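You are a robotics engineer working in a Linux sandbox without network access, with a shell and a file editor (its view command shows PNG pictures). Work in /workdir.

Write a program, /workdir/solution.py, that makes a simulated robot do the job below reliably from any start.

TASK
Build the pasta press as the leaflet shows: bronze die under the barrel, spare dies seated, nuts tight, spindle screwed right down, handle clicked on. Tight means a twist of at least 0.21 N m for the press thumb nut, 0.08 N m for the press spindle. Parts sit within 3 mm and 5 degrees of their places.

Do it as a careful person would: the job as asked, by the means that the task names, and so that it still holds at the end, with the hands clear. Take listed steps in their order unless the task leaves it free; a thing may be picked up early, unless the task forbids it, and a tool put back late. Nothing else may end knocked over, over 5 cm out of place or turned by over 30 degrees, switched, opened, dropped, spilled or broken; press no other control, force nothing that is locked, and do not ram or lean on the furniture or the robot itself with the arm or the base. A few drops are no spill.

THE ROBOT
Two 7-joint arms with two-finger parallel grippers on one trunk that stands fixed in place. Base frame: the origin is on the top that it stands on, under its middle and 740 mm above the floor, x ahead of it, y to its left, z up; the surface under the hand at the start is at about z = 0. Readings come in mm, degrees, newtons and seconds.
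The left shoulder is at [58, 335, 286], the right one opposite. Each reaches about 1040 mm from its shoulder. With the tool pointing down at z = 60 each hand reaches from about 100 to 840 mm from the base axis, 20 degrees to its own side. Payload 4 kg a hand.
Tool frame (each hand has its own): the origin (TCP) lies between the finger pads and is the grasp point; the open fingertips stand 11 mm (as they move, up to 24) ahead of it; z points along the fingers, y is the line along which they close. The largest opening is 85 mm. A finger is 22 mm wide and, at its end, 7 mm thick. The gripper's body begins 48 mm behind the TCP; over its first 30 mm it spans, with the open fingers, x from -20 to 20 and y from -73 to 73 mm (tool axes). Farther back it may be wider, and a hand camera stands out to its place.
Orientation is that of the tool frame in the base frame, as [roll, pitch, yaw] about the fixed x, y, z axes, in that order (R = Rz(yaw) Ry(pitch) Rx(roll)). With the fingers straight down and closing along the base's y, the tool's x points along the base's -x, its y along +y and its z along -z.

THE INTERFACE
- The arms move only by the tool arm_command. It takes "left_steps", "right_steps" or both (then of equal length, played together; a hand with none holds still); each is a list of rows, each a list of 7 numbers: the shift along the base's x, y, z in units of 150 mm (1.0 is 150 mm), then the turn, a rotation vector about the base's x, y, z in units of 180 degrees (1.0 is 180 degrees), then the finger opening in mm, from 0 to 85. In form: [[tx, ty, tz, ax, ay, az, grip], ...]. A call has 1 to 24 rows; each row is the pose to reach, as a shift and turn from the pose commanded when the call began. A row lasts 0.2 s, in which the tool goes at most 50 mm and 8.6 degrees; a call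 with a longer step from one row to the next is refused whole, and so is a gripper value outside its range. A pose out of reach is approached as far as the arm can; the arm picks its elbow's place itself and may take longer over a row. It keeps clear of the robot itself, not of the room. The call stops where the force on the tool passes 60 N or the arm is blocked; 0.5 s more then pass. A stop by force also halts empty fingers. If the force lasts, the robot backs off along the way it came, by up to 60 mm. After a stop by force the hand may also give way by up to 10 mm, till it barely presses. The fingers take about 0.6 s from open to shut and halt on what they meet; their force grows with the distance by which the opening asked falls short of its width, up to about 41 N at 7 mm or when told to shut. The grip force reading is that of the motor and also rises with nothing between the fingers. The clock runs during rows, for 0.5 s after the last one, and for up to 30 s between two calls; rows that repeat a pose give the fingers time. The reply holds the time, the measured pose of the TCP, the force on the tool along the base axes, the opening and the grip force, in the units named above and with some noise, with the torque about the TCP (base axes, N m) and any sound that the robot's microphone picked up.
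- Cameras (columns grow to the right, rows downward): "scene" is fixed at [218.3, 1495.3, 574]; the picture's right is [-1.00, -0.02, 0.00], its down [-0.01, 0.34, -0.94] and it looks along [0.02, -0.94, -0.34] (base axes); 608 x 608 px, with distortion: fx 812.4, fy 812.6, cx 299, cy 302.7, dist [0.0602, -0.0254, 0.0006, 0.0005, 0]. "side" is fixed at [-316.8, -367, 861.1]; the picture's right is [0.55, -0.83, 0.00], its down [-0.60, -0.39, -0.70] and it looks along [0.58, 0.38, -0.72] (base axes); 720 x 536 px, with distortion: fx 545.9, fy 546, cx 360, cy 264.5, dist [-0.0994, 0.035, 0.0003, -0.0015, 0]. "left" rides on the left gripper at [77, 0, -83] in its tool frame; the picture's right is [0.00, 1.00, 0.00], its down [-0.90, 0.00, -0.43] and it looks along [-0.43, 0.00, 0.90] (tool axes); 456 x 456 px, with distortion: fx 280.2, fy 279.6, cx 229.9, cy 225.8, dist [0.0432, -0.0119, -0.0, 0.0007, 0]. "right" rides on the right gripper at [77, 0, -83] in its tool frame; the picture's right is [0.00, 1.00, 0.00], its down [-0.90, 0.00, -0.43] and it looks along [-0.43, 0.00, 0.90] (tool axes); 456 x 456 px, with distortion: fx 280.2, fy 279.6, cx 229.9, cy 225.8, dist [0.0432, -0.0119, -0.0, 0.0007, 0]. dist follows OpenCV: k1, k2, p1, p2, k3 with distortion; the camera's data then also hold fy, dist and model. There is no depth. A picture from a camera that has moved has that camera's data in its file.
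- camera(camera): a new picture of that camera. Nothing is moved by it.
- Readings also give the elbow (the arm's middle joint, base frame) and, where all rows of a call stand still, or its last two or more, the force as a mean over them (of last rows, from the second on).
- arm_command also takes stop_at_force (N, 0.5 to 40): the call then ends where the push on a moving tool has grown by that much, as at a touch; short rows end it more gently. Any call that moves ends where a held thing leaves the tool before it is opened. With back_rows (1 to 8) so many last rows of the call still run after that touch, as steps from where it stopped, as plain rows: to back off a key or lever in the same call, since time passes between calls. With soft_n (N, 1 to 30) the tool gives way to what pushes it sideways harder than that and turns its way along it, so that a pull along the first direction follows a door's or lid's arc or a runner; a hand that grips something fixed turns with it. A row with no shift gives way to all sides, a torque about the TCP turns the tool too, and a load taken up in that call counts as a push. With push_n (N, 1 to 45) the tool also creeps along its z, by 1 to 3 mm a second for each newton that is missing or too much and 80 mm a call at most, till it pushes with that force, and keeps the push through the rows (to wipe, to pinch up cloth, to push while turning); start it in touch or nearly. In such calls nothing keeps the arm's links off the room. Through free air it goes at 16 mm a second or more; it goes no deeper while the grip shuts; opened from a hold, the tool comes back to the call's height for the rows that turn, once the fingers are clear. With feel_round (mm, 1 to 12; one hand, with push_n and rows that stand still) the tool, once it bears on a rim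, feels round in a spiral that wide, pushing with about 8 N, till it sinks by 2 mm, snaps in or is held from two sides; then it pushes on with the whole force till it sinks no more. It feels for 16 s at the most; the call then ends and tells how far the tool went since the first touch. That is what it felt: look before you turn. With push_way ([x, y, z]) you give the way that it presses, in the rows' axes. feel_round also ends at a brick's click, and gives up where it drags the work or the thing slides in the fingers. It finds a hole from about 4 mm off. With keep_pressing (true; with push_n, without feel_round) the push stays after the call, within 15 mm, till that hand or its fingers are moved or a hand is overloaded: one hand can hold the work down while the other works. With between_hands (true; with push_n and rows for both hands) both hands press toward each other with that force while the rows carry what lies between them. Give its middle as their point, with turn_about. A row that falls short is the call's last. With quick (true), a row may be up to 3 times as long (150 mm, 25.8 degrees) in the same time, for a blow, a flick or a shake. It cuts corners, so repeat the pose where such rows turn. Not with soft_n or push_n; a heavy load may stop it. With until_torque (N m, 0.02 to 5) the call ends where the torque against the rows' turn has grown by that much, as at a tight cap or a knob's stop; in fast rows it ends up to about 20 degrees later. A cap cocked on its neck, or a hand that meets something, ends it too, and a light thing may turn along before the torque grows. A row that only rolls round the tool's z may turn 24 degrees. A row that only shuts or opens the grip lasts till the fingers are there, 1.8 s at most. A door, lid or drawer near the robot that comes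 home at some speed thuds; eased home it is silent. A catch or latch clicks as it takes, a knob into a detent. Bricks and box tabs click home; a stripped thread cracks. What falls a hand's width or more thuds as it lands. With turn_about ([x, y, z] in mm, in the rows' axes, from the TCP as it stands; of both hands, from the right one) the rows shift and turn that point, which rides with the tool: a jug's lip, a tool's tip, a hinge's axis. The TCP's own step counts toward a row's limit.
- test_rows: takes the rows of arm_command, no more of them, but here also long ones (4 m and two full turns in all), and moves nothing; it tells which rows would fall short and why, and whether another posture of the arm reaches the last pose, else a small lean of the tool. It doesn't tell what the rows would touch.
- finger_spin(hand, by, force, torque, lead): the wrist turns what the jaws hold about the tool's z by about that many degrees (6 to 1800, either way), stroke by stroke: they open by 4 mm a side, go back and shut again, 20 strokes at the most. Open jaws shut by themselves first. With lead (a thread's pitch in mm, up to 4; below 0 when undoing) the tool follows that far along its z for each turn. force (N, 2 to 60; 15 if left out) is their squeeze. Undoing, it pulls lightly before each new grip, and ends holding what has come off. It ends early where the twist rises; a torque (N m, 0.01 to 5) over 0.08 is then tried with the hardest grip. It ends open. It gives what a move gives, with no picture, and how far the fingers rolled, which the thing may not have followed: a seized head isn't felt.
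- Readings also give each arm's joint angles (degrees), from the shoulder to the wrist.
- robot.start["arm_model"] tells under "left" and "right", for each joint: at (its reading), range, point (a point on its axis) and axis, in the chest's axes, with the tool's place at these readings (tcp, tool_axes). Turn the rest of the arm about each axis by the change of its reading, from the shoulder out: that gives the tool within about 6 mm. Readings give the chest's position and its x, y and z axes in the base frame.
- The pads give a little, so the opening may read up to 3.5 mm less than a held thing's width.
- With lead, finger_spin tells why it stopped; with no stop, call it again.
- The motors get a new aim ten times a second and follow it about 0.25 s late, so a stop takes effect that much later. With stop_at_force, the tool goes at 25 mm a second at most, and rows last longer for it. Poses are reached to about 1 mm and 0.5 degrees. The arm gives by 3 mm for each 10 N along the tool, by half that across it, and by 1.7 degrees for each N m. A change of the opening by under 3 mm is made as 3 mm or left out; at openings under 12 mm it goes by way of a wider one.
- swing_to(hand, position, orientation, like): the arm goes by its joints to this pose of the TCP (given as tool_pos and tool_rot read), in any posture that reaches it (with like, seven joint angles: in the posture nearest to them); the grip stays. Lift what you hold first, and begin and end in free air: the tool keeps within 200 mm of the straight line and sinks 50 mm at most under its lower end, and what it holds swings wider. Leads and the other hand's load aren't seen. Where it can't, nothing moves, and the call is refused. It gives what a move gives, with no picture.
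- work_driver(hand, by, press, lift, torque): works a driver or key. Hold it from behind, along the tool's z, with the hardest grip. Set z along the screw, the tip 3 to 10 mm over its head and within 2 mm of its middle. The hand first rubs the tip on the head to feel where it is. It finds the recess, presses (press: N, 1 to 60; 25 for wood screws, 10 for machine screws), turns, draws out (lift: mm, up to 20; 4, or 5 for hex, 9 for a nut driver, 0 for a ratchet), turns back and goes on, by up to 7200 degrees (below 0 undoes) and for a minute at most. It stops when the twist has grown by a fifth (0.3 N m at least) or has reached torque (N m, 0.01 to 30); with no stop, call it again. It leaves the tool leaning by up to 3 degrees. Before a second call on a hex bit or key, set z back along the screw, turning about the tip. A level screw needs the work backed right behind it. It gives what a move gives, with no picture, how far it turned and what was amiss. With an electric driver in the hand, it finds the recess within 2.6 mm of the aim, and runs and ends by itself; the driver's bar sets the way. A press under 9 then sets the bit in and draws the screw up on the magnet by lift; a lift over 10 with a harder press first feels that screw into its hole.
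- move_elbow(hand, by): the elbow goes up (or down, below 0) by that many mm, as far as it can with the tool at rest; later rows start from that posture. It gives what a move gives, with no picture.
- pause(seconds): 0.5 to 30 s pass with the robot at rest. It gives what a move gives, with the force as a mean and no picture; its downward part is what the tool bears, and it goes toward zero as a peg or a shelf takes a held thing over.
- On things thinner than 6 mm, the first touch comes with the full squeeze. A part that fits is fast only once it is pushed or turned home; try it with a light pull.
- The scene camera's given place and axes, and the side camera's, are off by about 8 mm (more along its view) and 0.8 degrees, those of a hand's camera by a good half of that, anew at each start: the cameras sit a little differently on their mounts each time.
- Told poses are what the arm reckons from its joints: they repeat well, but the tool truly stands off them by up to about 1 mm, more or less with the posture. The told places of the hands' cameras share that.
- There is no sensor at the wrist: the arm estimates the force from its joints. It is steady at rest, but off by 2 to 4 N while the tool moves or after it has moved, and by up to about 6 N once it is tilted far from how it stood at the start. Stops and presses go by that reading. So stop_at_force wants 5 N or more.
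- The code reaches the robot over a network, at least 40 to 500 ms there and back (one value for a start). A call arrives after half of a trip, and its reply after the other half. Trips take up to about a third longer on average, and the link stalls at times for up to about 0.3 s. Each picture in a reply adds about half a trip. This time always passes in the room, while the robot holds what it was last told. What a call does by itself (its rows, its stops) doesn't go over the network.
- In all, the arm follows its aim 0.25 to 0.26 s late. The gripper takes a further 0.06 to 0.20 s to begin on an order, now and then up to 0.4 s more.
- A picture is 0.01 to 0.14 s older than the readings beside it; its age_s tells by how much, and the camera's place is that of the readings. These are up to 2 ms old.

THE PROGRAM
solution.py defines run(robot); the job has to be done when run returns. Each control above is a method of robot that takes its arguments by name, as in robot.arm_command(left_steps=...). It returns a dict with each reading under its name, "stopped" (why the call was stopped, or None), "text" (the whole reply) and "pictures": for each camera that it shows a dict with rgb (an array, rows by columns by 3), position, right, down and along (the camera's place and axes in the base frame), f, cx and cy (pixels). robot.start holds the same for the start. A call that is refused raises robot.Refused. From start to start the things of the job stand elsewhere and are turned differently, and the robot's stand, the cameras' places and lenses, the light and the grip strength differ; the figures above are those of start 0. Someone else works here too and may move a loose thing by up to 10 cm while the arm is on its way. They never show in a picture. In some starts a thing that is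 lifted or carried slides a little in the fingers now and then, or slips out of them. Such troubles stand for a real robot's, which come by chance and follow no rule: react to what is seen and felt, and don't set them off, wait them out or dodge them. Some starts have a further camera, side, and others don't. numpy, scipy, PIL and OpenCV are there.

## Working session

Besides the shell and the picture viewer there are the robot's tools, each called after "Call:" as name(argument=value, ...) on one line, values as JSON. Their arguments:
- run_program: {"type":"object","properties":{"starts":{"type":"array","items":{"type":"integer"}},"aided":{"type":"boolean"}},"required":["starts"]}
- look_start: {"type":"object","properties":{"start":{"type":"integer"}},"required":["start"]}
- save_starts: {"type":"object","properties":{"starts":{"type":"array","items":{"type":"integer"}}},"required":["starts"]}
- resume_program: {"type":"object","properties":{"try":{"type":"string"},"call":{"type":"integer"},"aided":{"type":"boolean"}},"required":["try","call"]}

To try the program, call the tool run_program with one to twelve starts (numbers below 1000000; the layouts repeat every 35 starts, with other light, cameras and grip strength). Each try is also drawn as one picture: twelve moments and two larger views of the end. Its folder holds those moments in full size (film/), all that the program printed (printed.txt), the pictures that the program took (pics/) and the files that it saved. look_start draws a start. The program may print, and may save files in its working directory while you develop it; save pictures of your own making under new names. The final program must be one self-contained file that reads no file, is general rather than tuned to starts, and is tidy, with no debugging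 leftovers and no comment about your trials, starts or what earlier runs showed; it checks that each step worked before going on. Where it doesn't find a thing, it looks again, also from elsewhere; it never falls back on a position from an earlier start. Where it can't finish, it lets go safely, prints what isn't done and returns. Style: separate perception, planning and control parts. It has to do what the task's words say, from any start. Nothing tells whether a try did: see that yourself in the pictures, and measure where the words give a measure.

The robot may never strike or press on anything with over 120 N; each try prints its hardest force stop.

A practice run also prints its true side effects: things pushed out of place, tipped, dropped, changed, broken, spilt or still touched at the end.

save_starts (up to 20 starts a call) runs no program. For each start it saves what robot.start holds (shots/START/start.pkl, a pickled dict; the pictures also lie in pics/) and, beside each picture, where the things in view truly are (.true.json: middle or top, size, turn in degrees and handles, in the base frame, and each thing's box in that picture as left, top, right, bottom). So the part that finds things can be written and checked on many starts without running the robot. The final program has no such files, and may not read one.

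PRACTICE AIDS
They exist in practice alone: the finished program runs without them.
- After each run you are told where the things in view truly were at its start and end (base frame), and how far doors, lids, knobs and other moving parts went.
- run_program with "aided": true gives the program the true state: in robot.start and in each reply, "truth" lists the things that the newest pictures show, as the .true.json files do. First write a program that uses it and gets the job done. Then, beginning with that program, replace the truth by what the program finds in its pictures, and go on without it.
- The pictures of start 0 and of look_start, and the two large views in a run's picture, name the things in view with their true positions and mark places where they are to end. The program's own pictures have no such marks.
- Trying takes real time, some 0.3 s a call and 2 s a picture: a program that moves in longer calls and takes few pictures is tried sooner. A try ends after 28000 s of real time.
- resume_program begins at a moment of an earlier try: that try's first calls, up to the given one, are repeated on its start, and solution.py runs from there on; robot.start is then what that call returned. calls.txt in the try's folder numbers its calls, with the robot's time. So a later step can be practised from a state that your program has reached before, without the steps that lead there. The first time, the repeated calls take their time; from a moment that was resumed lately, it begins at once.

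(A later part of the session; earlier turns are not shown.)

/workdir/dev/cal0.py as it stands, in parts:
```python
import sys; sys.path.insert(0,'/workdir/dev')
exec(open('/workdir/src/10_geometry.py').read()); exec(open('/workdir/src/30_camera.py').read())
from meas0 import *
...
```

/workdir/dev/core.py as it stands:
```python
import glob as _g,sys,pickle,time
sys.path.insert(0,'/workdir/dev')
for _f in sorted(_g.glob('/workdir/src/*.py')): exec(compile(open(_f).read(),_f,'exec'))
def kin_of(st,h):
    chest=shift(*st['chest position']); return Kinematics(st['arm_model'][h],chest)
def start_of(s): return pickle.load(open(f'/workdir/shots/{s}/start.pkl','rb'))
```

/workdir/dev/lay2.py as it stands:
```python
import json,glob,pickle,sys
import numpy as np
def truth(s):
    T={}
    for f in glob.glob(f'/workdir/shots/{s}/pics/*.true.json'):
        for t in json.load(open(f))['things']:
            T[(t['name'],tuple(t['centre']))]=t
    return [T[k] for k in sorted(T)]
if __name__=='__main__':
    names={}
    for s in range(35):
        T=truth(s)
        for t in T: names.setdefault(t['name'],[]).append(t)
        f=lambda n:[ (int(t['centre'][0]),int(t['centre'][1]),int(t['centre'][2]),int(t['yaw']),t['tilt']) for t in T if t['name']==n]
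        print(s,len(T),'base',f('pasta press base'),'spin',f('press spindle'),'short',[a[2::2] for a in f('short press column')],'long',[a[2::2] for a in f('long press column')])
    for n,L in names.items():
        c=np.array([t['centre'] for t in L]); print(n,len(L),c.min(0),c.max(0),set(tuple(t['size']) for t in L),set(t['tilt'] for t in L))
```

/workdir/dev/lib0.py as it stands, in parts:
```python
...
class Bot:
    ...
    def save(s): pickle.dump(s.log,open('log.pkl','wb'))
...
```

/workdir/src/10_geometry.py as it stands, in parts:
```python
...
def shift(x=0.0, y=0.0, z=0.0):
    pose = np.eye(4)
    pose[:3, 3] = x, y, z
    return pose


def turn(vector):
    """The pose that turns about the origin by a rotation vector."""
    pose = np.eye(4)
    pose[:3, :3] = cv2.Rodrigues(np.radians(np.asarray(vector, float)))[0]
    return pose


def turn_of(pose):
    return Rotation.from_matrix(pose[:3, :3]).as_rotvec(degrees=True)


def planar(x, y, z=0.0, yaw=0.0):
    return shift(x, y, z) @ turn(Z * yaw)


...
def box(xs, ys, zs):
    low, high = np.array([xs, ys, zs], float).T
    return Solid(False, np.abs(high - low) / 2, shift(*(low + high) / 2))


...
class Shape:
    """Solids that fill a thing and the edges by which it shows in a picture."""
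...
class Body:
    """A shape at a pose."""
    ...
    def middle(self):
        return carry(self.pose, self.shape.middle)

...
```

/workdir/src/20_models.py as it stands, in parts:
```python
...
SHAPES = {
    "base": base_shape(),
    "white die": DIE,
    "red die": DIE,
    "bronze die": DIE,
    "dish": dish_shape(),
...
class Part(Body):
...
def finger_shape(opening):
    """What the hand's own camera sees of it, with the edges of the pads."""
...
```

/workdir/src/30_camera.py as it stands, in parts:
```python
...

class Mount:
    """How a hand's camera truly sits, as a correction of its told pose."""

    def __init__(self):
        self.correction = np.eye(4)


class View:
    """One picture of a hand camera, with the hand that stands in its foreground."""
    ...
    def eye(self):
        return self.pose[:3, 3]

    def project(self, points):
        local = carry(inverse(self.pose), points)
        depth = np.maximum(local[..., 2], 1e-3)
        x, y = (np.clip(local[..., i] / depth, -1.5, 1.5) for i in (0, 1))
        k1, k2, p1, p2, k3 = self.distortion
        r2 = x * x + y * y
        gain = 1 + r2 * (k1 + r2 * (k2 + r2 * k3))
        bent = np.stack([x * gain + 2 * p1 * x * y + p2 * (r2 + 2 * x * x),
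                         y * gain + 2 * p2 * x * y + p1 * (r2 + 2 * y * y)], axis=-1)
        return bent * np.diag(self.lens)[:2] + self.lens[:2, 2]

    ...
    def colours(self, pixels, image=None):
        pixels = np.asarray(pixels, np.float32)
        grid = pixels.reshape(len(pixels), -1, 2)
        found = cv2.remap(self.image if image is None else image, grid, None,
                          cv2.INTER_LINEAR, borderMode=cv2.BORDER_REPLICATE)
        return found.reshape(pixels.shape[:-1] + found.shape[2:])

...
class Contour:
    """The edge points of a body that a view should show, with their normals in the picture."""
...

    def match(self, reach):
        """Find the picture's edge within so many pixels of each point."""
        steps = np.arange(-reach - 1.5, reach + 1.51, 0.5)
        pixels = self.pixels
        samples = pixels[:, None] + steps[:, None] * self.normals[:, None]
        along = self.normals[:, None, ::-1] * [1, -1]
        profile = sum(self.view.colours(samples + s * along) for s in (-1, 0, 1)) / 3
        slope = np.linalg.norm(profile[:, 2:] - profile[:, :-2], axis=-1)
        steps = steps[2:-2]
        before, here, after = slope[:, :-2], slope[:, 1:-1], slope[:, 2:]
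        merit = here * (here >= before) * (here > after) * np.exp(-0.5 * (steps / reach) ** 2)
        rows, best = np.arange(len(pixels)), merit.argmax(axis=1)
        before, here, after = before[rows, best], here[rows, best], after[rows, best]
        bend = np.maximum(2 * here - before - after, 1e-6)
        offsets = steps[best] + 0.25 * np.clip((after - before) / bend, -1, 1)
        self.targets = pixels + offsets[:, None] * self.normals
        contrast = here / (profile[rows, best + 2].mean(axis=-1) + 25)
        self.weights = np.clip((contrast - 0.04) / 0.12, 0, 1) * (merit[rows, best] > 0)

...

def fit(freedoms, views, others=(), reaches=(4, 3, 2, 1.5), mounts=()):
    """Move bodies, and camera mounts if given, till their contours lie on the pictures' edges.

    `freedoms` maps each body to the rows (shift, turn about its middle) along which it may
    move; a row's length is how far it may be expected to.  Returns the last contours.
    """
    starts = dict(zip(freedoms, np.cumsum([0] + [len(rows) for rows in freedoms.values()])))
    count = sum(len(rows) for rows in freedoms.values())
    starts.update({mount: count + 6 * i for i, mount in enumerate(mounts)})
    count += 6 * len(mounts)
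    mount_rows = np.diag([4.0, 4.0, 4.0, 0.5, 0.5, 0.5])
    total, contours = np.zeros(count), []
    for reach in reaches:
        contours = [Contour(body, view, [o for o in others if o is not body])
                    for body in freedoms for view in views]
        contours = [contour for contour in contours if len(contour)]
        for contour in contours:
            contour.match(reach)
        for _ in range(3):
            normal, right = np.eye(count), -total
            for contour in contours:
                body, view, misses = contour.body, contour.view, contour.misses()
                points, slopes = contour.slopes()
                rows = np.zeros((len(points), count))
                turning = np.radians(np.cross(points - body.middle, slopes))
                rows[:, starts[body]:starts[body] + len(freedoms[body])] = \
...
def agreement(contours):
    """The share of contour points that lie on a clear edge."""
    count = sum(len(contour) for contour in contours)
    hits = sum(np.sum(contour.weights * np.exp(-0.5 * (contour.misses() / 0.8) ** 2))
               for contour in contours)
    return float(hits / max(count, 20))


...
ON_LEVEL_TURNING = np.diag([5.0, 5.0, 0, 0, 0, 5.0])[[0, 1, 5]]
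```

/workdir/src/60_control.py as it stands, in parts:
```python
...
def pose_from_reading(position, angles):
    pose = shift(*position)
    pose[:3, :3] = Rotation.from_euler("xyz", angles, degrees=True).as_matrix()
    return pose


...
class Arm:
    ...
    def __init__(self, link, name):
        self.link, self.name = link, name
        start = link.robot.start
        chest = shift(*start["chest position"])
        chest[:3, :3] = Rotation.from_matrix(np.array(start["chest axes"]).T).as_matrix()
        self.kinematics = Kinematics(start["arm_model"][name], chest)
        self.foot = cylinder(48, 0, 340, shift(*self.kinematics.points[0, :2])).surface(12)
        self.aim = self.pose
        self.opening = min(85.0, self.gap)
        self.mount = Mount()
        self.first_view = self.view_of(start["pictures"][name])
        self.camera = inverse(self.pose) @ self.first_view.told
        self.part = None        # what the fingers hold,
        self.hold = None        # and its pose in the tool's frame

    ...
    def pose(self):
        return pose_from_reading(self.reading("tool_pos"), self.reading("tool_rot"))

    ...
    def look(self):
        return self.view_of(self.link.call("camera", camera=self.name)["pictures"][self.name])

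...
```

Call:
run_program(starts=[0,2,3,4,5,6,7,10], aided=true)

```text
start 0: the program ran to its end; ended at 133 s after 60 calls; force stops 0; side effects: none; picture: runs/010_start0/film.png
truly, at the start (base frame, mm): pasta press base middle [279.0, 235.0, 110.0], turned 12.0 degrees; catch dish middle [452.0, 554.0, 12.0], turned -158.0 degrees; white die middle [172.0, 53.0, 8.0], turned 157.0 degrees; red die middle [276.0, -182.0, 8.0], turned 151.0 degrees; short press column middle [357.0, -165.0, 31.0], turned -69.0 degrees; long press column middle [435.0, -132.0, 60.0], turned -90.0 degrees; short press column middle [501.0, -102.0, 31.0], turned 87.0 degrees; long press column middle [435.0, -187.0, 60.0], turned -90.0 degrees; die plate middle [336.0, 416.0, 6.0], turned -145.0 degrees; bronze die middle [86.0, -101.0, 8.0], turned -117.0 degrees; press barrel middle [158.0, 520.0, 32.0], turned 127.0 degrees; press piston middle [630.0, -215.0, 38.0], turned 50.0 degrees; press bridge middle [510.0, 393.0, 11.0], turned -83.0 degrees; press thumb nut middle [254.0, -12.0, 8.0], turned -3.0 degrees; press thumb nut middle [342.0, -101.0, 8.0], turned -179.0 degrees; press spindle middle [435.0, -244.0, 52.0], turned -90.0 degrees
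truly, at the end (base frame, mm): pasta press base middle [279.0, 235.0, 110.0], turned 12.0 degrees; catch dish middle [452.0, 554.0, 12.0], turned -158.0 degrees; white die middle [172.0, 53.0, 8.0], turned 157.0 degrees; red die middle [276.0, -182.0, 8.0], turned 151.0 degrees; short press column middle [357.0, -165.0, 31.0], turned -69.0 degrees; long press column middle [435.0, -132.0, 60.0], turned -90.0 degrees; short press column middle [501.0, -102.0, 31.0], turned 87.0 degrees; long press column middle [435.0, -187.0, 60.0], turned -90.0 degrees; die plate middle [336.0, 416.0, 6.0], turned -145.0 degrees; bronze die middle [86.0, -101.0, 8.0], turned -117.0 degrees; press barrel middle [158.0, 520.0, 32.0], turned 127.0 degrees; press piston middle [630.0, -215.0, 38.0], turned 50.0 degrees; press bridge middle [510.0, 393.0, 11.0], turned -83.0 degrees; press thumb nut middle [254.0, -12.0, 8.0], turned -3.0 degrees; press thumb nut middle [342.0, -101.0, 8.0], turned -179.0 degrees; press spindle middle [435.0, -244.0, 52.0], turned -90.0 degrees

start 2: the program ran to its end; ended at 135 s after 60 calls; force stops 0; side effects: none; picture: runs/010_start2/film.png
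truly, at the start (base frame, mm): pasta press base middle [291.0, 24.0, 110.0], turned -13.0 degrees; catch dish middle [500.0, 372.0, 12.0], turned 173.0 degrees; white die middle [151.0, -123.0, 8.0], turned -144.0 degrees; red die middle [175.0, -385.0, 8.0], turned -91.0 degrees; short press column middle [454.0, -97.0, 31.0], turned -157.0 degrees; long press column middle [451.0, -272.0, 60.0], turned -89.0 degrees; short press column middle [491.0, -49.0, 31.0], turned 64.0 degrees; long press column middle [452.0, -327.0, 60.0], turned -89.0 degrees; die plate middle [215.0, 232.0, 6.0], turned 38.0 degrees; bronze die middle [129.0, -239.0, 8.0], turned -136.0 degrees; press barrel middle [357.0, 340.0, 32.0], turned 137.0 degrees; press piston middle [257.0, -209.0, 38.0], turned 116.0 degrees; press bridge middle [356.0, 524.0, 11.0], turned -125.0 degrees; press thumb nut middle [229.0, -103.0, 8.0], turned 148.0 degrees; press thumb nut middle [345.0, -118.0, 8.0], turned -82.0 degrees; press spindle middle [405.0, -433.0, 15.0], turned -74.0 degrees
truly, at the end (base frame, mm): pasta press base middle [291.0, 24.0, 110.0], turned -13.0 degrees; catch dish middle [500.0, 372.0, 12.0], turned 173.0 degrees; white die middle [151.0, -123.0, 8.0], turned -144.0 degrees; red die middle [175.0, -385.0, 8.0], turned -91.0 degrees; short press column middle [454.0, -97.0, 31.0], turned -157.0 degrees; long press column middle [451.0, -272.0, 60.0], turned -89.0 degrees; short press column middle [491.0, -49.0, 31.0], turned 64.0 degrees; long press column middle [452.0, -327.0, 60.0], turned -89.0 degrees; die plate middle [215.0, 232.0, 6.0], turned 38.0 degrees; bronze die middle [129.0, -239.0, 8.0], turned -136.0 degrees; press barrel middle [357.0,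 340.0, 32.0], turned 137.0 degrees; press piston middle [257.0, -209.0, 38.0], turned 116.0 degrees; press bridge middle [356.0, 524.0, 11.0], turned -125.0 degrees; press thumb nut middle [229.0, -103.0, 8.0], turned 148.0 degrees; press thumb nut middle [345.0, -118.0, 8.0], turned -82.0 degrees; press spindle middle [405.0, -433.0, 15.0], turned -74.0 degrees

start 3: the program ran to its end; ended at 127 s after 59 calls; force stops 0; side effects: none; picture: runs/010_start3/film.png
truly, at the start (base frame, mm): pasta press base middle [265.0, 139.0, 110.0], turned -17.0 degrees; catch dish middle [442.0, 329.0, 12.0], turned 58.0 degrees; white die middle [189.0, -50.0, 8.0], turned 42.0 degrees; red die middle [69.0, -178.0, 8.0], turned 19.0 degrees; short press column middle [446.0, -35.0, 41.0], turned -106.0 degrees; long press column middle [455.0, -104.0, 60.0], turned -85.0 degrees; short press column middle [261.0, -302.0, 31.0], turned -142.0 degrees; long press column middle [460.0, -158.0, 60.0], turned -85.0 degrees; die plate middle [305.0, 507.0, 6.0], turned 175.0 degrees; bronze die middle [268.0, -62.0, 8.0], turned -97.0 degrees; press barrel middle [234.0, 312.0, 32.0], turned 141.0 degrees; press piston middle [416.0, -322.0, 38.0], turned 31.0 degrees; press bridge middle [345.0, 365.0, 11.0], turned -95.0 degrees; press thumb nut middle [380.0, -15.0, 8.0], turned 91.0 degrees; press thumb nut middle [334.0, -66.0, 8.0], turned -97.0 degrees; press spindle middle [334.0, -191.0, 12.0], turned -72.0 degrees
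truly, at the end (base frame, mm): pasta press base middle [265.0, 139.0, 110.0], turned -17.0 degrees; catch dish middle [442.0, 329.0, 12.0], turned 58.0 degrees; white die middle [189.0, -50.0, 8.0], turned 42.0 degrees; red die middle [69.0, -178.0, 8.0], turned 19.0 degrees; short press column middle [446.0, -35.0, 41.0], turned -106.0 degrees; long press column middle [455.0, -104.0, 60.0], turned -85.0 degrees; short press column middle [261.0, -302.0, 31.0], turned -142.0 degrees; long press column middle [460.0, -158.0, 60.0], turned -85.0 degrees; die plate middle [305.0, 507.0, 6.0], turned 175.0 degrees; bronze die middle [268.0, -62.0, 8.0], turned -97.0 degrees; press barrel middle [234.0, 312.0, 32.0], turned 141.0 degrees; press piston middle [416.0, -322.0, 38.0], turned 31.0 degrees; press bridge middle [345.0, 365.0, 11.0], turned -95.0 degrees; press thumb nut middle [380.0, -15.0, 8.0], turned 91.0 degrees; press thumb nut middle [334.0, -66.0, 8.0], turned -97.0 degrees; press spindle middle [334.0, -191.0, 12.0], turned -72.0 degrees

start 4: the program ran to its end; ended at 134 s after 63 calls; force stops 0; side effects: none; picture: runs/010_start4/film.png
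truly, at the start (base frame, mm): pasta press base middle [249.0, -6.0, 110.0], turned 104.0 degrees; catch dish middle [416.0, 113.0, 12.0], turned -178.0 degrees; white die middle [170.0, -170.0, 8.0], turned 55.0 degrees; red die middle [98.0, -221.0, 8.0], turned 26.0 degrees; short press column middle [243.0, -325.0, 31.0], turned -74.0 degrees; long press column middle [389.0, -319.0, 60.0], turned -85.0 degrees; short press column middle [515.0, -311.0, 31.0], turned -73.0 degrees; long press column middle [393.0, -374.0, 60.0], turned -85.0 degrees; die plate middle [279.0, 318.0, 6.0], turned 107.0 degrees; bronze die middle [188.0, -295.0, 8.0], turned -122.0 degrees; press barrel middle [464.0, 264.0, 32.0], turned -176.0 degrees; press piston middle [194.0, -426.0, 38.0], turned -13.0 degrees; press bridge middle [93.0, -85.0, 11.0], turned 91.0 degrees; press thumb nut middle [252.0, -187.0, 8.0], turned 53.0 degrees; press thumb nut middle [318.0, -266.0, 8.0], turned -96.0 degrees; press spindle middle [361.0, -415.0, 16.0], turned 80.0 degrees
truly, at the end (base frame, mm): pasta press base middle [249.0, -6.0, 110.0], turned 104.0 degrees; catch dish middle [416.0, 113.0, 12.0], turned -178.0 degrees; white die middle [170.0, -170.0, 8.0], turned 55.0 degrees; red die middle [98.0, -221.0, 8.0], turned 26.0 degrees; short press column middle [243.0, -325.0, 31.0], turned -74.0 degrees; long press column middle [389.0, -319.0, 60.0], turned -85.0 degrees; short press column middle [515.0, -311.0, 31.0], turned -73.0 degrees; long press column middle [393.0, -374.0, 60.0], turned -85.0 degrees; die plate middle [279.0, 318.0, 6.0], turned 107.0 degrees; bronze die middle [188.0, -295.0, 8.0], turned -122.0 degrees; press barrel middle [464.0, 264.0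, 32.0], turned -176.0 degrees; press piston middle [194.0, -426.0, 38.0], turned -13.0 degrees; press bridge middle [93.0, -85.0, 11.0], turned 91.0 degrees; press thumb nut middle [252.0, -187.0, 8.0], turned 53.0 degrees; press thumb nut middle [318.0, -266.0, 8.0], turned -96.0 degrees; press spindle middle [361.0, -415.0, 16.0], turned 80.0 degrees

start 5: the program ran to its end; ended at 135 s after 60 calls; force stops 0; side effects: none; picture: runs/010_start5/film.png
truly, at the start (base frame, mm): pasta press base middle [332.0, 38.0, 110.0], turned -90.0 degrees; catch dish middle [452.0, 346.0, 12.0], turned 78.0 degrees; white die middle [208.0, -78.0, 8.0], turned 131.0 degrees; red die middle [140.0, -253.0, 8.0], turned -136.0 degrees; short press column middle [427.0, -317.0, 31.0], turned -111.0 degrees; long press column middle [486.0, -136.0, 60.0], turned -103.0 degrees; short press column middle [454.0, 23.0, 10.0], turned 52.0 degrees; long press column middle [474.0, -189.0, 60.0], turned -103.0 degrees; die plate middle [135.0, 91.0, 6.0], turned -74.0 degrees; bronze die middle [232.0, -153.0, 8.0], turned -162.0 degrees; press barrel middle [299.0, 402.0, 32.0], turned 73.0 degrees; press piston middle [356.0, -444.0, 38.0], turned -145.0 degrees; press bridge middle [360.0, 250.0, 11.0], turned -84.0 degrees; press thumb nut middle [349.0, -117.0, 8.0], turned -73.0 degrees; press thumb nut middle [315.0, -183.0, 8.0], turned 104.0 degrees; press spindle middle [376.0, -231.0, 12.0], turned 64.0 degrees
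truly, at the end (base frame, mm): pasta press base middle [332.0, 38.0, 110.0], turned -90.0 degrees; catch dish middle [452.0, 346.0, 12.0], turned 78.0 degrees; white die middle [208.0, -78.0, 8.0], turned 131.0 degrees; red die middle [140.0, -253.0, 8.0], turned -136.0 degrees; short press column middle [427.0, -317.0, 31.0], turned -111.0 degrees; long press column middle [486.0, -136.0, 60.0], turned -103.0 degrees; short press column middle [454.0, 23.0, 10.0], turned 52.0 degrees; long press column middle [474.0, -189.0, 60.0], turned -103.0 degrees; die plate middle [135.0, 91.0, 6.0], turned -74.0 degrees; bronze die middle [232.0, -153.0, 8.0], turned -162.0 degrees; press barrel middle [299.0, 402.0, 32.0], turned 73.0 degrees; press piston middle [356.0, -444.0, 38.0], turned -145.0 degrees; press bridge middle [360.0, 250.0, 11.0], turned -84.0 degrees; press thumb nut middle [349.0, -117.0, 8.0], turned -73.0 degrees; press thumb nut middle [315.0, -183.0, 8.0], turned 104.0 degrees; press spindle middle [376.0, -231.0, 12.0], turned 64.0 degrees

start 6: the program ran to its end; ended at 137 s after 63 calls; force stops 0; side effects: none; picture: runs/010_start6/film.png
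truly, at the start (base frame, mm): pasta press base middle [282.0, 188.0, 110.0], turned -90.0 degrees; catch dish middle [139.0, 232.0, 12.0], turned -96.0 degrees; white die middle [217.0, 25.0, 8.0], turned 51.0 degrees; red die middle [313.0, -201.0, 8.0], turned 133.0 degrees; short press column middle [513.0, -196.0, 31.0], turned 122.0 degrees; long press column middle [405.0, -40.0, 60.0], turned -94.0 degrees; short press column middle [167.0, 123.0, 31.0], turned 48.0 degrees; long press column middle [402.0, -95.0, 60.0], turned -94.0 degrees; die plate middle [138.0, 450.0, 6.0], turned -8.0 degrees; bronze die middle [98.0, -52.0, 8.0], turned 94.0 degrees; press barrel middle [368.0, 589.0, 32.0], turned -15.0 degrees; press piston middle [-1.0, -105.0, 38.0], turned 65.0 degrees; press bridge middle [213.0, 352.0, 11.0], turned -16.0 degrees; press thumb nut middle [338.0, 13.0, 8.0], turned -94.0 degrees; press thumb nut middle [222.0, -81.0, 8.0], turned 146.0 degrees; press spindle middle [434.0, -309.0, 12.0], turned 166.0 degrees
truly, at the end (base frame, mm): pasta press base middle [282.0, 188.0, 110.0], turned -90.0 degrees; catch dish middle [139.0, 232.0, 12.0], turned -96.0 degrees; white die middle [217.0, 25.0, 8.0], turned 51.0 degrees; red die middle [313.0, -201.0, 8.0], turned 133.0 degrees; short press column middle [513.0, -196.0, 31.0], turned 122.0 degrees; long press column middle [405.0, -40.0, 60.0], turned -94.0 degrees; short press column middle [167.0, 123.0, 31.0], turned 48.0 degrees; long press column middle [402.0, -95.0, 60.0], turned -94.0 degrees; die plate middle [138.0, 450.0, 6.0], turned -8.0 degrees; bronze die middle [98.0, -52.0, 8.0], turned 94.0 degrees; press barrel middle [368.0, 589.0, 32.0], turned -15.0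 degrees; press piston middle [-1.0, -105.0, 38.0], turned 65.0 degrees; press bridge middle [213.0, 352.0, 11.0], turned -16.0 degrees; press thumb nut middle [338.0, 13.0, 8.0], turned -94.0 degrees; press thumb nut middle [222.0, -81.0, 8.0], turned 146.0 degrees; press spindle middle [434.0, -309.0, 12.0], turned 166.0 degrees

start 7: the program ran to its end; ended at 137 s after 63 calls; force stops 0; side effects: none; picture: runs/010_start7/film.png
truly, at the start (base frame, mm): pasta press base middle [215.0, -26.0, 110.0], turned 96.0 degrees; catch dish middle [471.0, 396.0, 12.0], turned 92.0 degrees; white die middle [90.0, -64.0, 8.0], turned 51.0 degrees; red die middle [200.0, -246.0, 8.0], turned -85.0 degrees; short press column middle [348.0, 13.0, 31.0], turned -23.0 degrees; long press column middle [464.0, -248.0, 60.0], turned -93.0 degrees; short press column middle [492.0, -442.0, 31.0], turned 167.0 degrees; long press column middle [461.0, -303.0, 60.0], turned -93.0 degrees; die plate middle [129.0, 193.0, 6.0], turned 6.0 degrees; bronze die middle [87.0, -241.0, 8.0], turned 44.0 degrees; press barrel middle [272.0, 210.0, 32.0], turned 157.0 degrees; press piston middle [269.0, -336.0, 38.0], turned 15.0 degrees; press bridge middle [408.0, 216.0, 11.0], turned -105.0 degrees; press thumb nut middle [241.0, -184.0, 8.0], turned -128.0 degrees; press thumb nut middle [293.0, -173.0, 8.0], turned 157.0 degrees; press spindle middle [406.0, -323.0, 15.0], turned -149.0 degrees
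truly, at the end (base frame, mm): pasta press base middle [215.0, -26.0, 110.0], turned 96.0 degrees; catch dish middle [471.0, 396.0, 12.0], turned 92.0 degrees; white die middle [90.0, -64.0, 8.0], turned 51.0 degrees; red die middle [200.0, -246.0, 8.0], turned -85.0 degrees; short press column middle [348.0, 13.0, 31.0], turned -23.0 degrees; long press column middle [464.0, -248.0, 60.0], turned -93.0 degrees; short press column middle [492.0, -442.0, 31.0], turned 167.0 degrees; long press column middle [461.0, -303.0, 60.0], turned -93.0 degrees; die plate middle [129.0, 193.0, 6.0], turned 6.0 degrees; bronze die middle [87.0, -241.0, 8.0], turned 44.0 degrees; press barrel middle [272.0, 210.0, 32.0], turned 157.0 degrees; press piston middle [269.0, -336.0, 38.0], turned 15.0 degrees; press bridge middle [408.0, 216.0, 11.0], turned -105.0 degrees; press thumb nut middle [241.0, -184.0, 8.0], turned -128.0 degrees; press thumb nut middle [293.0, -173.0, 8.0], turned 157.0 degrees; press spindle middle [406.0, -323.0, 15.0], turned -149.0 degrees

start 10: the program ran to its end; ended at 140 s after 60 calls; force stops 0; side effects: none; picture: runs/010_start10/film.png
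truly, at the start (base frame, mm): pasta press base middle [325.0, -45.0, 110.0], turned -179.0 degrees; catch dish middle [462.0, 156.0, 12.0], turned -100.0 degrees; white die middle [124.0, -199.0, 8.0], turned 81.0 degrees; red die middle [316.0, -415.0, 8.0], turned -111.0 degrees; short press column middle [557.0, -316.0, 31.0], turned 63.0 degrees; long press column middle [438.0, -349.0, 60.0], turned -89.0 degrees; short press column middle [252.0, -386.0, 31.0], turned -26.0 degrees; long press column middle [439.0, -404.0, 60.0], turned -89.0 degrees; die plate middle [114.0, 185.0, 6.0], turned -88.0 degrees; bronze die middle [219.0, -318.0, 8.0], turned 26.0 degrees; press barrel middle [240.0, 365.0, 32.0], turned -165.0 degrees; press piston middle [136.0, -135.0, 38.0], turned 74.0 degrees; press bridge middle [251.0, 176.0, 11.0], turned -96.0 degrees; press thumb nut middle [328.0, -210.0, 8.0], turned -61.0 degrees; press thumb nut middle [215.0, -233.0, 8.0], turned -37.0 degrees; press spindle middle [389.0, -382.0, 12.0], turned -29.0 degrees
truly, at the end (base frame, mm): pasta press base middle [325.0, -45.0, 110.0], turned -179.0 degrees; catch dish middle [462.0, 156.0, 12.0], turned -100.0 degrees; white die middle [124.0, -199.0, 8.0], turned 81.0 degrees; red die middle [316.0, -415.0, 8.0], turned -111.0 degrees; short press column middle [557.0, -316.0, 31.0], turned 63.0 degrees; long press column middle [438.0, -349.0, 60.0], turned -89.0 degrees; short press column middle [252.0, -386.0, 31.0], turned -26.0 degrees; long press column middle [439.0, -404.0, 60.0], turned -89.0 degrees; die plate middle [114.0, 185.0, 6.0], turned -88.0 degrees; bronze die middle [219.0, -318.0, 8.0], turned 26.0 degrees; press barrel middle [240.0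, 365.0, 32.0], turned -165.0 degrees; press piston middle [136.0, -135.0, 38.0], turned 74.0 degrees; press bridge middle [251.0, 176.0, 11.0], turned -96.0 degrees; press thumb nut middle [328.0, -210.0, 8.0], turned -61.0 degrees; press thumb nut middle [215.0, -233.0, 8.0], turned -37.0 degrees; press spindle middle [389.0, -382.0, 12.0], turned -29.0 degrees
```

```bash
cd /workdir; ls runs
```

```text
003_start4
004_start0
005_start0
006_start0
007_start0
008_start0
009_start24
009_start6
010_start0
010_start10
010_start2
010_start3
010_start4
010_start5
010_start6
010_start7
```

```bash
cd /workdir; cat > dev/logs.py <<'E'
exec(open('/workdir/dev/core.py').read())
from PIL import Image
from lay2 import truth
import glob
NAMES={'pasta press base':'base','catch dish':'dish','short press column':'short column','long press column':'long column','press barrel':'barrel','press piston':'piston','press bridge':'bridge','press thumb nut':'nut','press spindle':'spindle'}
def load(path):
    L=pickle.load(open(path+'/log.pkl','rb')); mounts={h:Mount() for h in('left','right')}; views=[]
    def mk(h,pic,r,tag):
        v=View(pic,mounts[h],Body(finger_shape(r[h+'_finger_gap']),pose_from_reading(r[h+'_tool_pos'],r[h+'_tool_rot']))); v.tag=tag; v.side=h; v.r=r; views.append(v)
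    for h in mounts: mk(h,L['start']['pictures'][h],L['start'],'start')
    for e in L['log']: mk(e['hand'],e['picture'],e['readings'],e['tag'])
    return views,mounts,L
def true_parts(s):
    out=[]
    for t in truth(s):
        k=NAMES.get(t['name'],t['name']); sh=SHAPES[k]
        P=planar(*t['centre'],t['yaw'])
        if t['tilt']>20: P=P@turn(Y*t['tilt'])
        P=P@shift(z=-sh.middle[2])
        if t['tilt']<3: P[2,3]=round(P[2,3]/10)*10
        p=Part(k,P); p.t=t; out.append(p)
    return out
def runs():
    r={}
    for p in sorted(glob.glob('/workdir/runs/009_start24')+glob.glob('/workdir/runs/01[01]_start*')): r[int(p.split('start')[1])]=p
    return r
def overlay(v,bodies,scale=2,color=(255,0,255)):
    im=cv2.resize(v.image.clip(0,255).astype(np.uint8),None,fx=scale,fy=scale,interpolation=cv2.INTER_CUBIC)
    for b in bodies:
        c=Contour(b,v,[o for o in bodies if o is not b])
        for p in c.pixels if len(c) else []:
            q=((p+.5)*scale-.5).round().astype(int); im[q[1],q[0]]=color
    return im
def grid_of(ims,n,path='/workdir/view/a.png'):
    ims=list(ims); H=max(i.shape[0] for i in ims);W=max(i.shape[1] for i in ims)
    ims=[np.pad(i,((0,H-i.shape[0]),(0,W-i.shape[1]),(0,0))) for i in ims]
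    while len(ims)%n: ims.append(np.zeros_like(ims[0]))
    Image.fromarray(np.vstack([np.hstack(ims[i:i+n]) for i in range(0,len(ims),n)]).astype(np.uint8)).save(path)
E
cat > dev/t4.py <<'E'
exec(open('/workdir/dev/logs.py').read())
cal={}
for s,p in runs().items():
    views,mounts,L=load(p); T=true_parts(s)
    G=[q for q in T if q.kind in('base','die plate','bridge')]
    t=time.time()
    fit({q:ON_LEVEL_TURNING*0.1 for q in G},views,T,(10,7,5,3),list(mounts.values()))
    C=fit({q:ON_LEVEL_TURNING for q in G},views,T,(3,2,1.5),list(mounts.values()))
    print(s,round(agreement(C),2),round(time.time()-t,1),[ (np.round(m.correction[:3,3],1),np.round(turn_of(m.correction),2)) for m in mounts.values()],[np.round(q.pose[:2,3]-q.t['centre'][:2],1) for q in G])
    cal[s]={h:m.correction for h,m in mounts.items()}
pickle.dump(cal,open('dev/cal.pkl','wb'))
E
python3 dev/t4.py
```

```text
24 0.54 1.3 [(array([2.4, 0.7, 4.9]), array([-0.14, -0.49,  0.25])), (array([-2.1, -5.5, -1.8]), array([-1.22, -0.3 , -0.12]))] [array([-0.8,  0.3]), array([-0.1,  0.7]), array([-0.8,  1. ])]
0 0.42 1.3 [(array([-2.3, -7.4,  9.6]), array([-1.04, -0.17, -0.16])), (array([ 7.3, -2.8,  3.8]), array([ 0.47, -0.09,  0.42]))] [array([-0.2,  0.2]), array([-0.6,  0.5]), array([-1.1,  0.2])]
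10 0.73 1.3 [(array([-2.6, -0.1, -3.6]), array([-0.26,  0.1 , -0.33])), (array([ -4.7,  -0.9, -13.9]), array([-0.31,  0.1 , -0.35]))] [array([ 0.6, -0.3]), array([ 0.4, -0.9]), array([ 0.9, -0.5])]
2 0.76 1.3 [(array([-0.4,  2.6,  7.4]), array([ 0.27, -0.13,  0.37])), (array([-2. ,  0.5, -0.5]), array([-0.36, -0.07, -0.09]))] [array([0.2, 0.5]), array([0.2, 0.4]), array([0.6, 0.2])]
3 0.7 1.3 [(array([ 2.2, -3. , -9.3]), array([ 0.1 ,  0.24, -0.16])), (array([-5.4,  2.8, -3. ]), array([0.05, 0.11, 0.12]))] [array([0.5, 0.7]), array([0.7, 0.2]), array([ 0.2, -0.2])]
4 0.69 1.3 [(array([-0.8,  0.6,  1.4]), array([-0.17,  0.12,  0.37])), (array([1.8, 4.8, 6.2]), array([ 0.36, -0.06, -0.53]))] [array([-1.1,  0. ]), array([-0.4,  0.3]), array([-1.1,  0.3])]
5 0.74 1.4 [(array([-0.2,  3.4,  3.5]), array([-0.53,  0.38, -0.19])), (array([-3.1, -0.5, -0.6]), array([ 0.1 , -0.06,  0.13]))] [array([-0.2,  0.2]), array([0.1, 0. ]), array([-0.1,  0. ])]
6 0.72 1.4 [(array([4.6, 0.6, 5.5]), array([-0.3 , -0.02, -0.08])), (array([0.1, 1.2, 2.6]), array([-0.28, -0.24, -0.1 ]))] [array([ 0.2, -1. ]), array([ 0.1, -0.6]), array([ 0.3, -0.8])]
7 0.72 1.3 [(array([ 1.6, -0.8,  3.8]), array([ 0.08, -0.4 , -0.02])), (array([0.8, 1. , 3.4]), array([-0.05,  0.21, -0.1 ]))] [array([0.1, 0.7]), array([-0.5,  0.7]), array([-0.2,  0.7])]
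```

```bash
cd /workdir; python3 - <<'E'
p='/workdir/src/30_camera.py'
s=open(p).read()
s=s.replace('''    def match(self, reach):
        """Find the picture's edge within so many pixels of each point."""''','''    def match(self, reach, look=None):
        """Find the edge within so many pixels of each point: any, or the outline of a look."""''')
s=s.replace('''        profile = sum(self.view.colours(samples + s * along) for s in (-1, 0, 1)) / 3
        slope = np.linalg.norm(profile[:, 2:] - profile[:, :-2], axis=-1)
''','''        image = 100 * self.view.looks[look] if look else None
        profile = sum(self.view.colours(samples + s * along, image) for s in (-1, 0, 1)) / 3
        if look:
            slope = np.maximum(profile[:, :-2] - profile[:, 2:], 0) * self.outer[:, None]
            profile = profile[..., None]
        else:
            slope = np.linalg.norm(profile[:, 2:] - profile[:, :-2], axis=-1)
''')
s=s.replace("reaches=(4, 3, 2, 1.5), mounts=()):","reaches=(4, 3, 2, 1.5), mounts=(), look=None):").replace("contour.match(reach)","contour.match(reach, look)")
s=s.replace('''    def project(self, points):''','''    @functools.cached_property
    def looks(self):
        return looks_of(self.image, self.mount.wood)

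    def project(self, points):''')
s=s.replace('''    """How a hand's camera truly sits, as a correction of its told pose."""

    def __init__(self):
        self.correction = np.eye(4)
''','''    """How a hand's camera truly sits, as a correction of its told pose, and how it shows wood."""

    def __init__(self, picture):
        self.correction = np.eye(4)
        upper = picture["rgb"][:260].reshape(-1, 3).astype(np.float32)
        warm = tints(upper)[0]
        self.wood = np.median(upper[np.abs(warm - np.percentile(warm, 80)) < 0.15], axis=0)
''')
s=s.replace('''class Mount:''','''def tints(colours):
    """How warm, how green and how bright colours are, on a log scale."""
    red, green, blue = np.moveaxis(np.log(colours + np.float32(4)), -1, 0)
    return red - blue, green - (red + blue) / 2, (red + green + blue) / 3


def ramp(values, zero, one):
    return np.clip((values - zero) / (one - zero), 0, 1)


def looks_of(image, wood):
    """How much each pixel looks like each of the kit's materials, judged against the wood."""
    warm, green, bright = (a - b for a, b in zip(tints(image), tints(wood)))
    return {"green": ramp(green - warm / 2, 0.35, 0.55) * ramp(green, 0.0, 0.08)}


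class Mount:''')
open(p,'w').write(s)
p='/workdir/src/60_control.py'
s=open(p).read()
s=s.replace("self.mount = Mount()",'self.mount = Mount(start["pictures"][name])')
open(p,'w').write(s)
E
sed -i '1s/^/import functools\n/' src/10_geometry.py; sed -i "s/mounts={h:Mount() for h in('left','right')}/mounts={h:Mount(L['start']['pictures'][h]) for h in('left','right')}/" dev/logs.py
cat > dev/t4.py <<'E'
exec(open('/workdir/dev/logs.py').read())
cal={}; ims=[]
for s,p in runs().items():
    views,mounts,L=load(p); T=true_parts(s)
    G=[q for q in T if q.kind in('base','die plate','bridge')]
    t=time.time()
    fit({q:ON_LEVEL_TURNING for q in G},views,T,(16,12,8,5,3),list(mounts.values()),'green')
    C=fit({q:ON_LEVEL_TURNING for q in G},views,T,(3,2,1.5),list(mounts.values()))
    print(s,round(agreement(C),2),round(time.time()-t,1),[ (np.round(m.correction[:3,3],1),np.round(turn_of(m.correction),2)) for m in mounts.values()],[np.round(q.pose[:2,3]-q.t['centre'][:2],1) for q in G],[m.wood for m in mounts.values()])
    cal[s]={h:m.correction for h,m in mounts.items()}
    for v in (views[8],views[16]):
        h=v.hand; v.hand=Body(Shape([box((0,1),(0,1),(0,1))]),shift(z=-1000))
        ims.append(overlay(v,[h],3)[750:1150,500:900]); v.hand=h
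pickle.dump(cal,open('dev/cal.pkl','wb'))
grid_of(ims,5)
E
python3 dev/t4.py | sed 's/array//g'
```

```text
24 0.7 1.6 [(([3.7, 0.8, 4.3]), ([-0.15, -0.69,  0.23])), (([-3.4,  3.8,  1.1]), ([-0.43, -0.42,  0.22]))] [([-0.4,  1. ]), ([0.1, 1. ]), ([-1.1,  1.4])] [([98., 75., 50.], dtype=float32), ([99., 78., 53.], dtype=float32)]
0 0.57 1.6 [(([-5.1,  2. , 17.1]), ([ 0.49,  0.08, -0.13])), (([ 6.8, -2.9,  1.5]), ([0.39, 0.01, 0.23]))] [([-0.8,  1.5]), ([-1.1,  1. ]), ([0.1, 2.1])] [([125.,  90.,  57.], dtype=float32), ([157., 116.,  75.], dtype=float32)]
10 0.72 1.5 [(([-2.1, -0.1, -3.9]), ([-0.27,  0.03, -0.32])), (([ -4.8,  -0.8, -14.2]), ([-0.31,  0.12, -0.32]))] [([ 0.6, -0. ]), ([ 0.5, -0.9]), ([ 1. , -0.3])] [([153., 116.,  84.], dtype=float32), ([176., 126.,  86.], dtype=float32)]
2 0.7 1.5 [(([2. , 3.9, 6.7]), ([ 0.45, -0.5 ,  0.39])), (([-2.2,  0.7, -1.5]), ([-0.36, -0.05, -0.08]))] [([0.1, 1.2]), ([0.2, 0.6]), ([-0.6,  1.2])] [([117.,  90.,  62.], dtype=float32), ([128.,  97.,  64.], dtype=float32)]
3 0.7 1.5 [(([ 2.3, -2.9, -9.4]), ([ 0.11,  0.23, -0.14])), (([-5.4,  2.9, -3.2]), ([0.06, 0.12, 0.13]))] [([0.5, 0.7]), ([0.7, 0.2]), ([ 0.2, -0.1])] [([108.,  82.,  58.], dtype=float32), ([108.,  81.,  57.], dtype=float32)]
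4 0.64 1.5 [(([-0.8,  1.1,  0.5]), ([-0.14,  0.12,  0.28])), (([0.7, 5.2, 3.4]), ([ 0.34,  0.13, -0.56]))] [([-1.3,  1. ]), ([-0.1,  0.5]), ([-2.4, -0.4])] [([114.,  85.,  58.], dtype=float32), ([106.,  78.,  54.], dtype=float32)]
5 0.74 1.6 [(([0.2, 3.5, 3.4]), ([-0.52,  0.32, -0.19])), (([-3.5, -0.5, -0.6]), ([ 0.09, -0.01,  0.14]))] [([-0.3,  0.2]), ([0.1, 0. ]), ([-0.1,  0.2])] [([110.,  94.,  76.], dtype=float32), ([133., 100.,  76.], dtype=float32)]
6 0.71 1.6 [(([5.4, 0.5, 5.4]), ([-0.31, -0.12, -0.11])), (([0.1, 1.2, 2.5]), ([-0.28, -0.23, -0.09]))] [([ 0.1, -0.9]), ([ 0.1, -0.6]), ([ 0.4, -0.7])] [([141.,  99.,  64.], dtype=float32), ([139.,  97.,  64.], dtype=float32)]
7 0.71 1.5 [(([ 1.6, -0.3,  3.1]), ([ 0.13, -0.39, -0.  ])), (([0.8, 1.5, 2.8]), ([-0.  ,  0.22, -0.09]))] [([-0.1,  1. ]), ([-0.5,  0.8]), ([0.1, 1.1])] [([84., 68., 51.], dtype=float32), ([109.,  87.,  63.], dtype=float32)]
```

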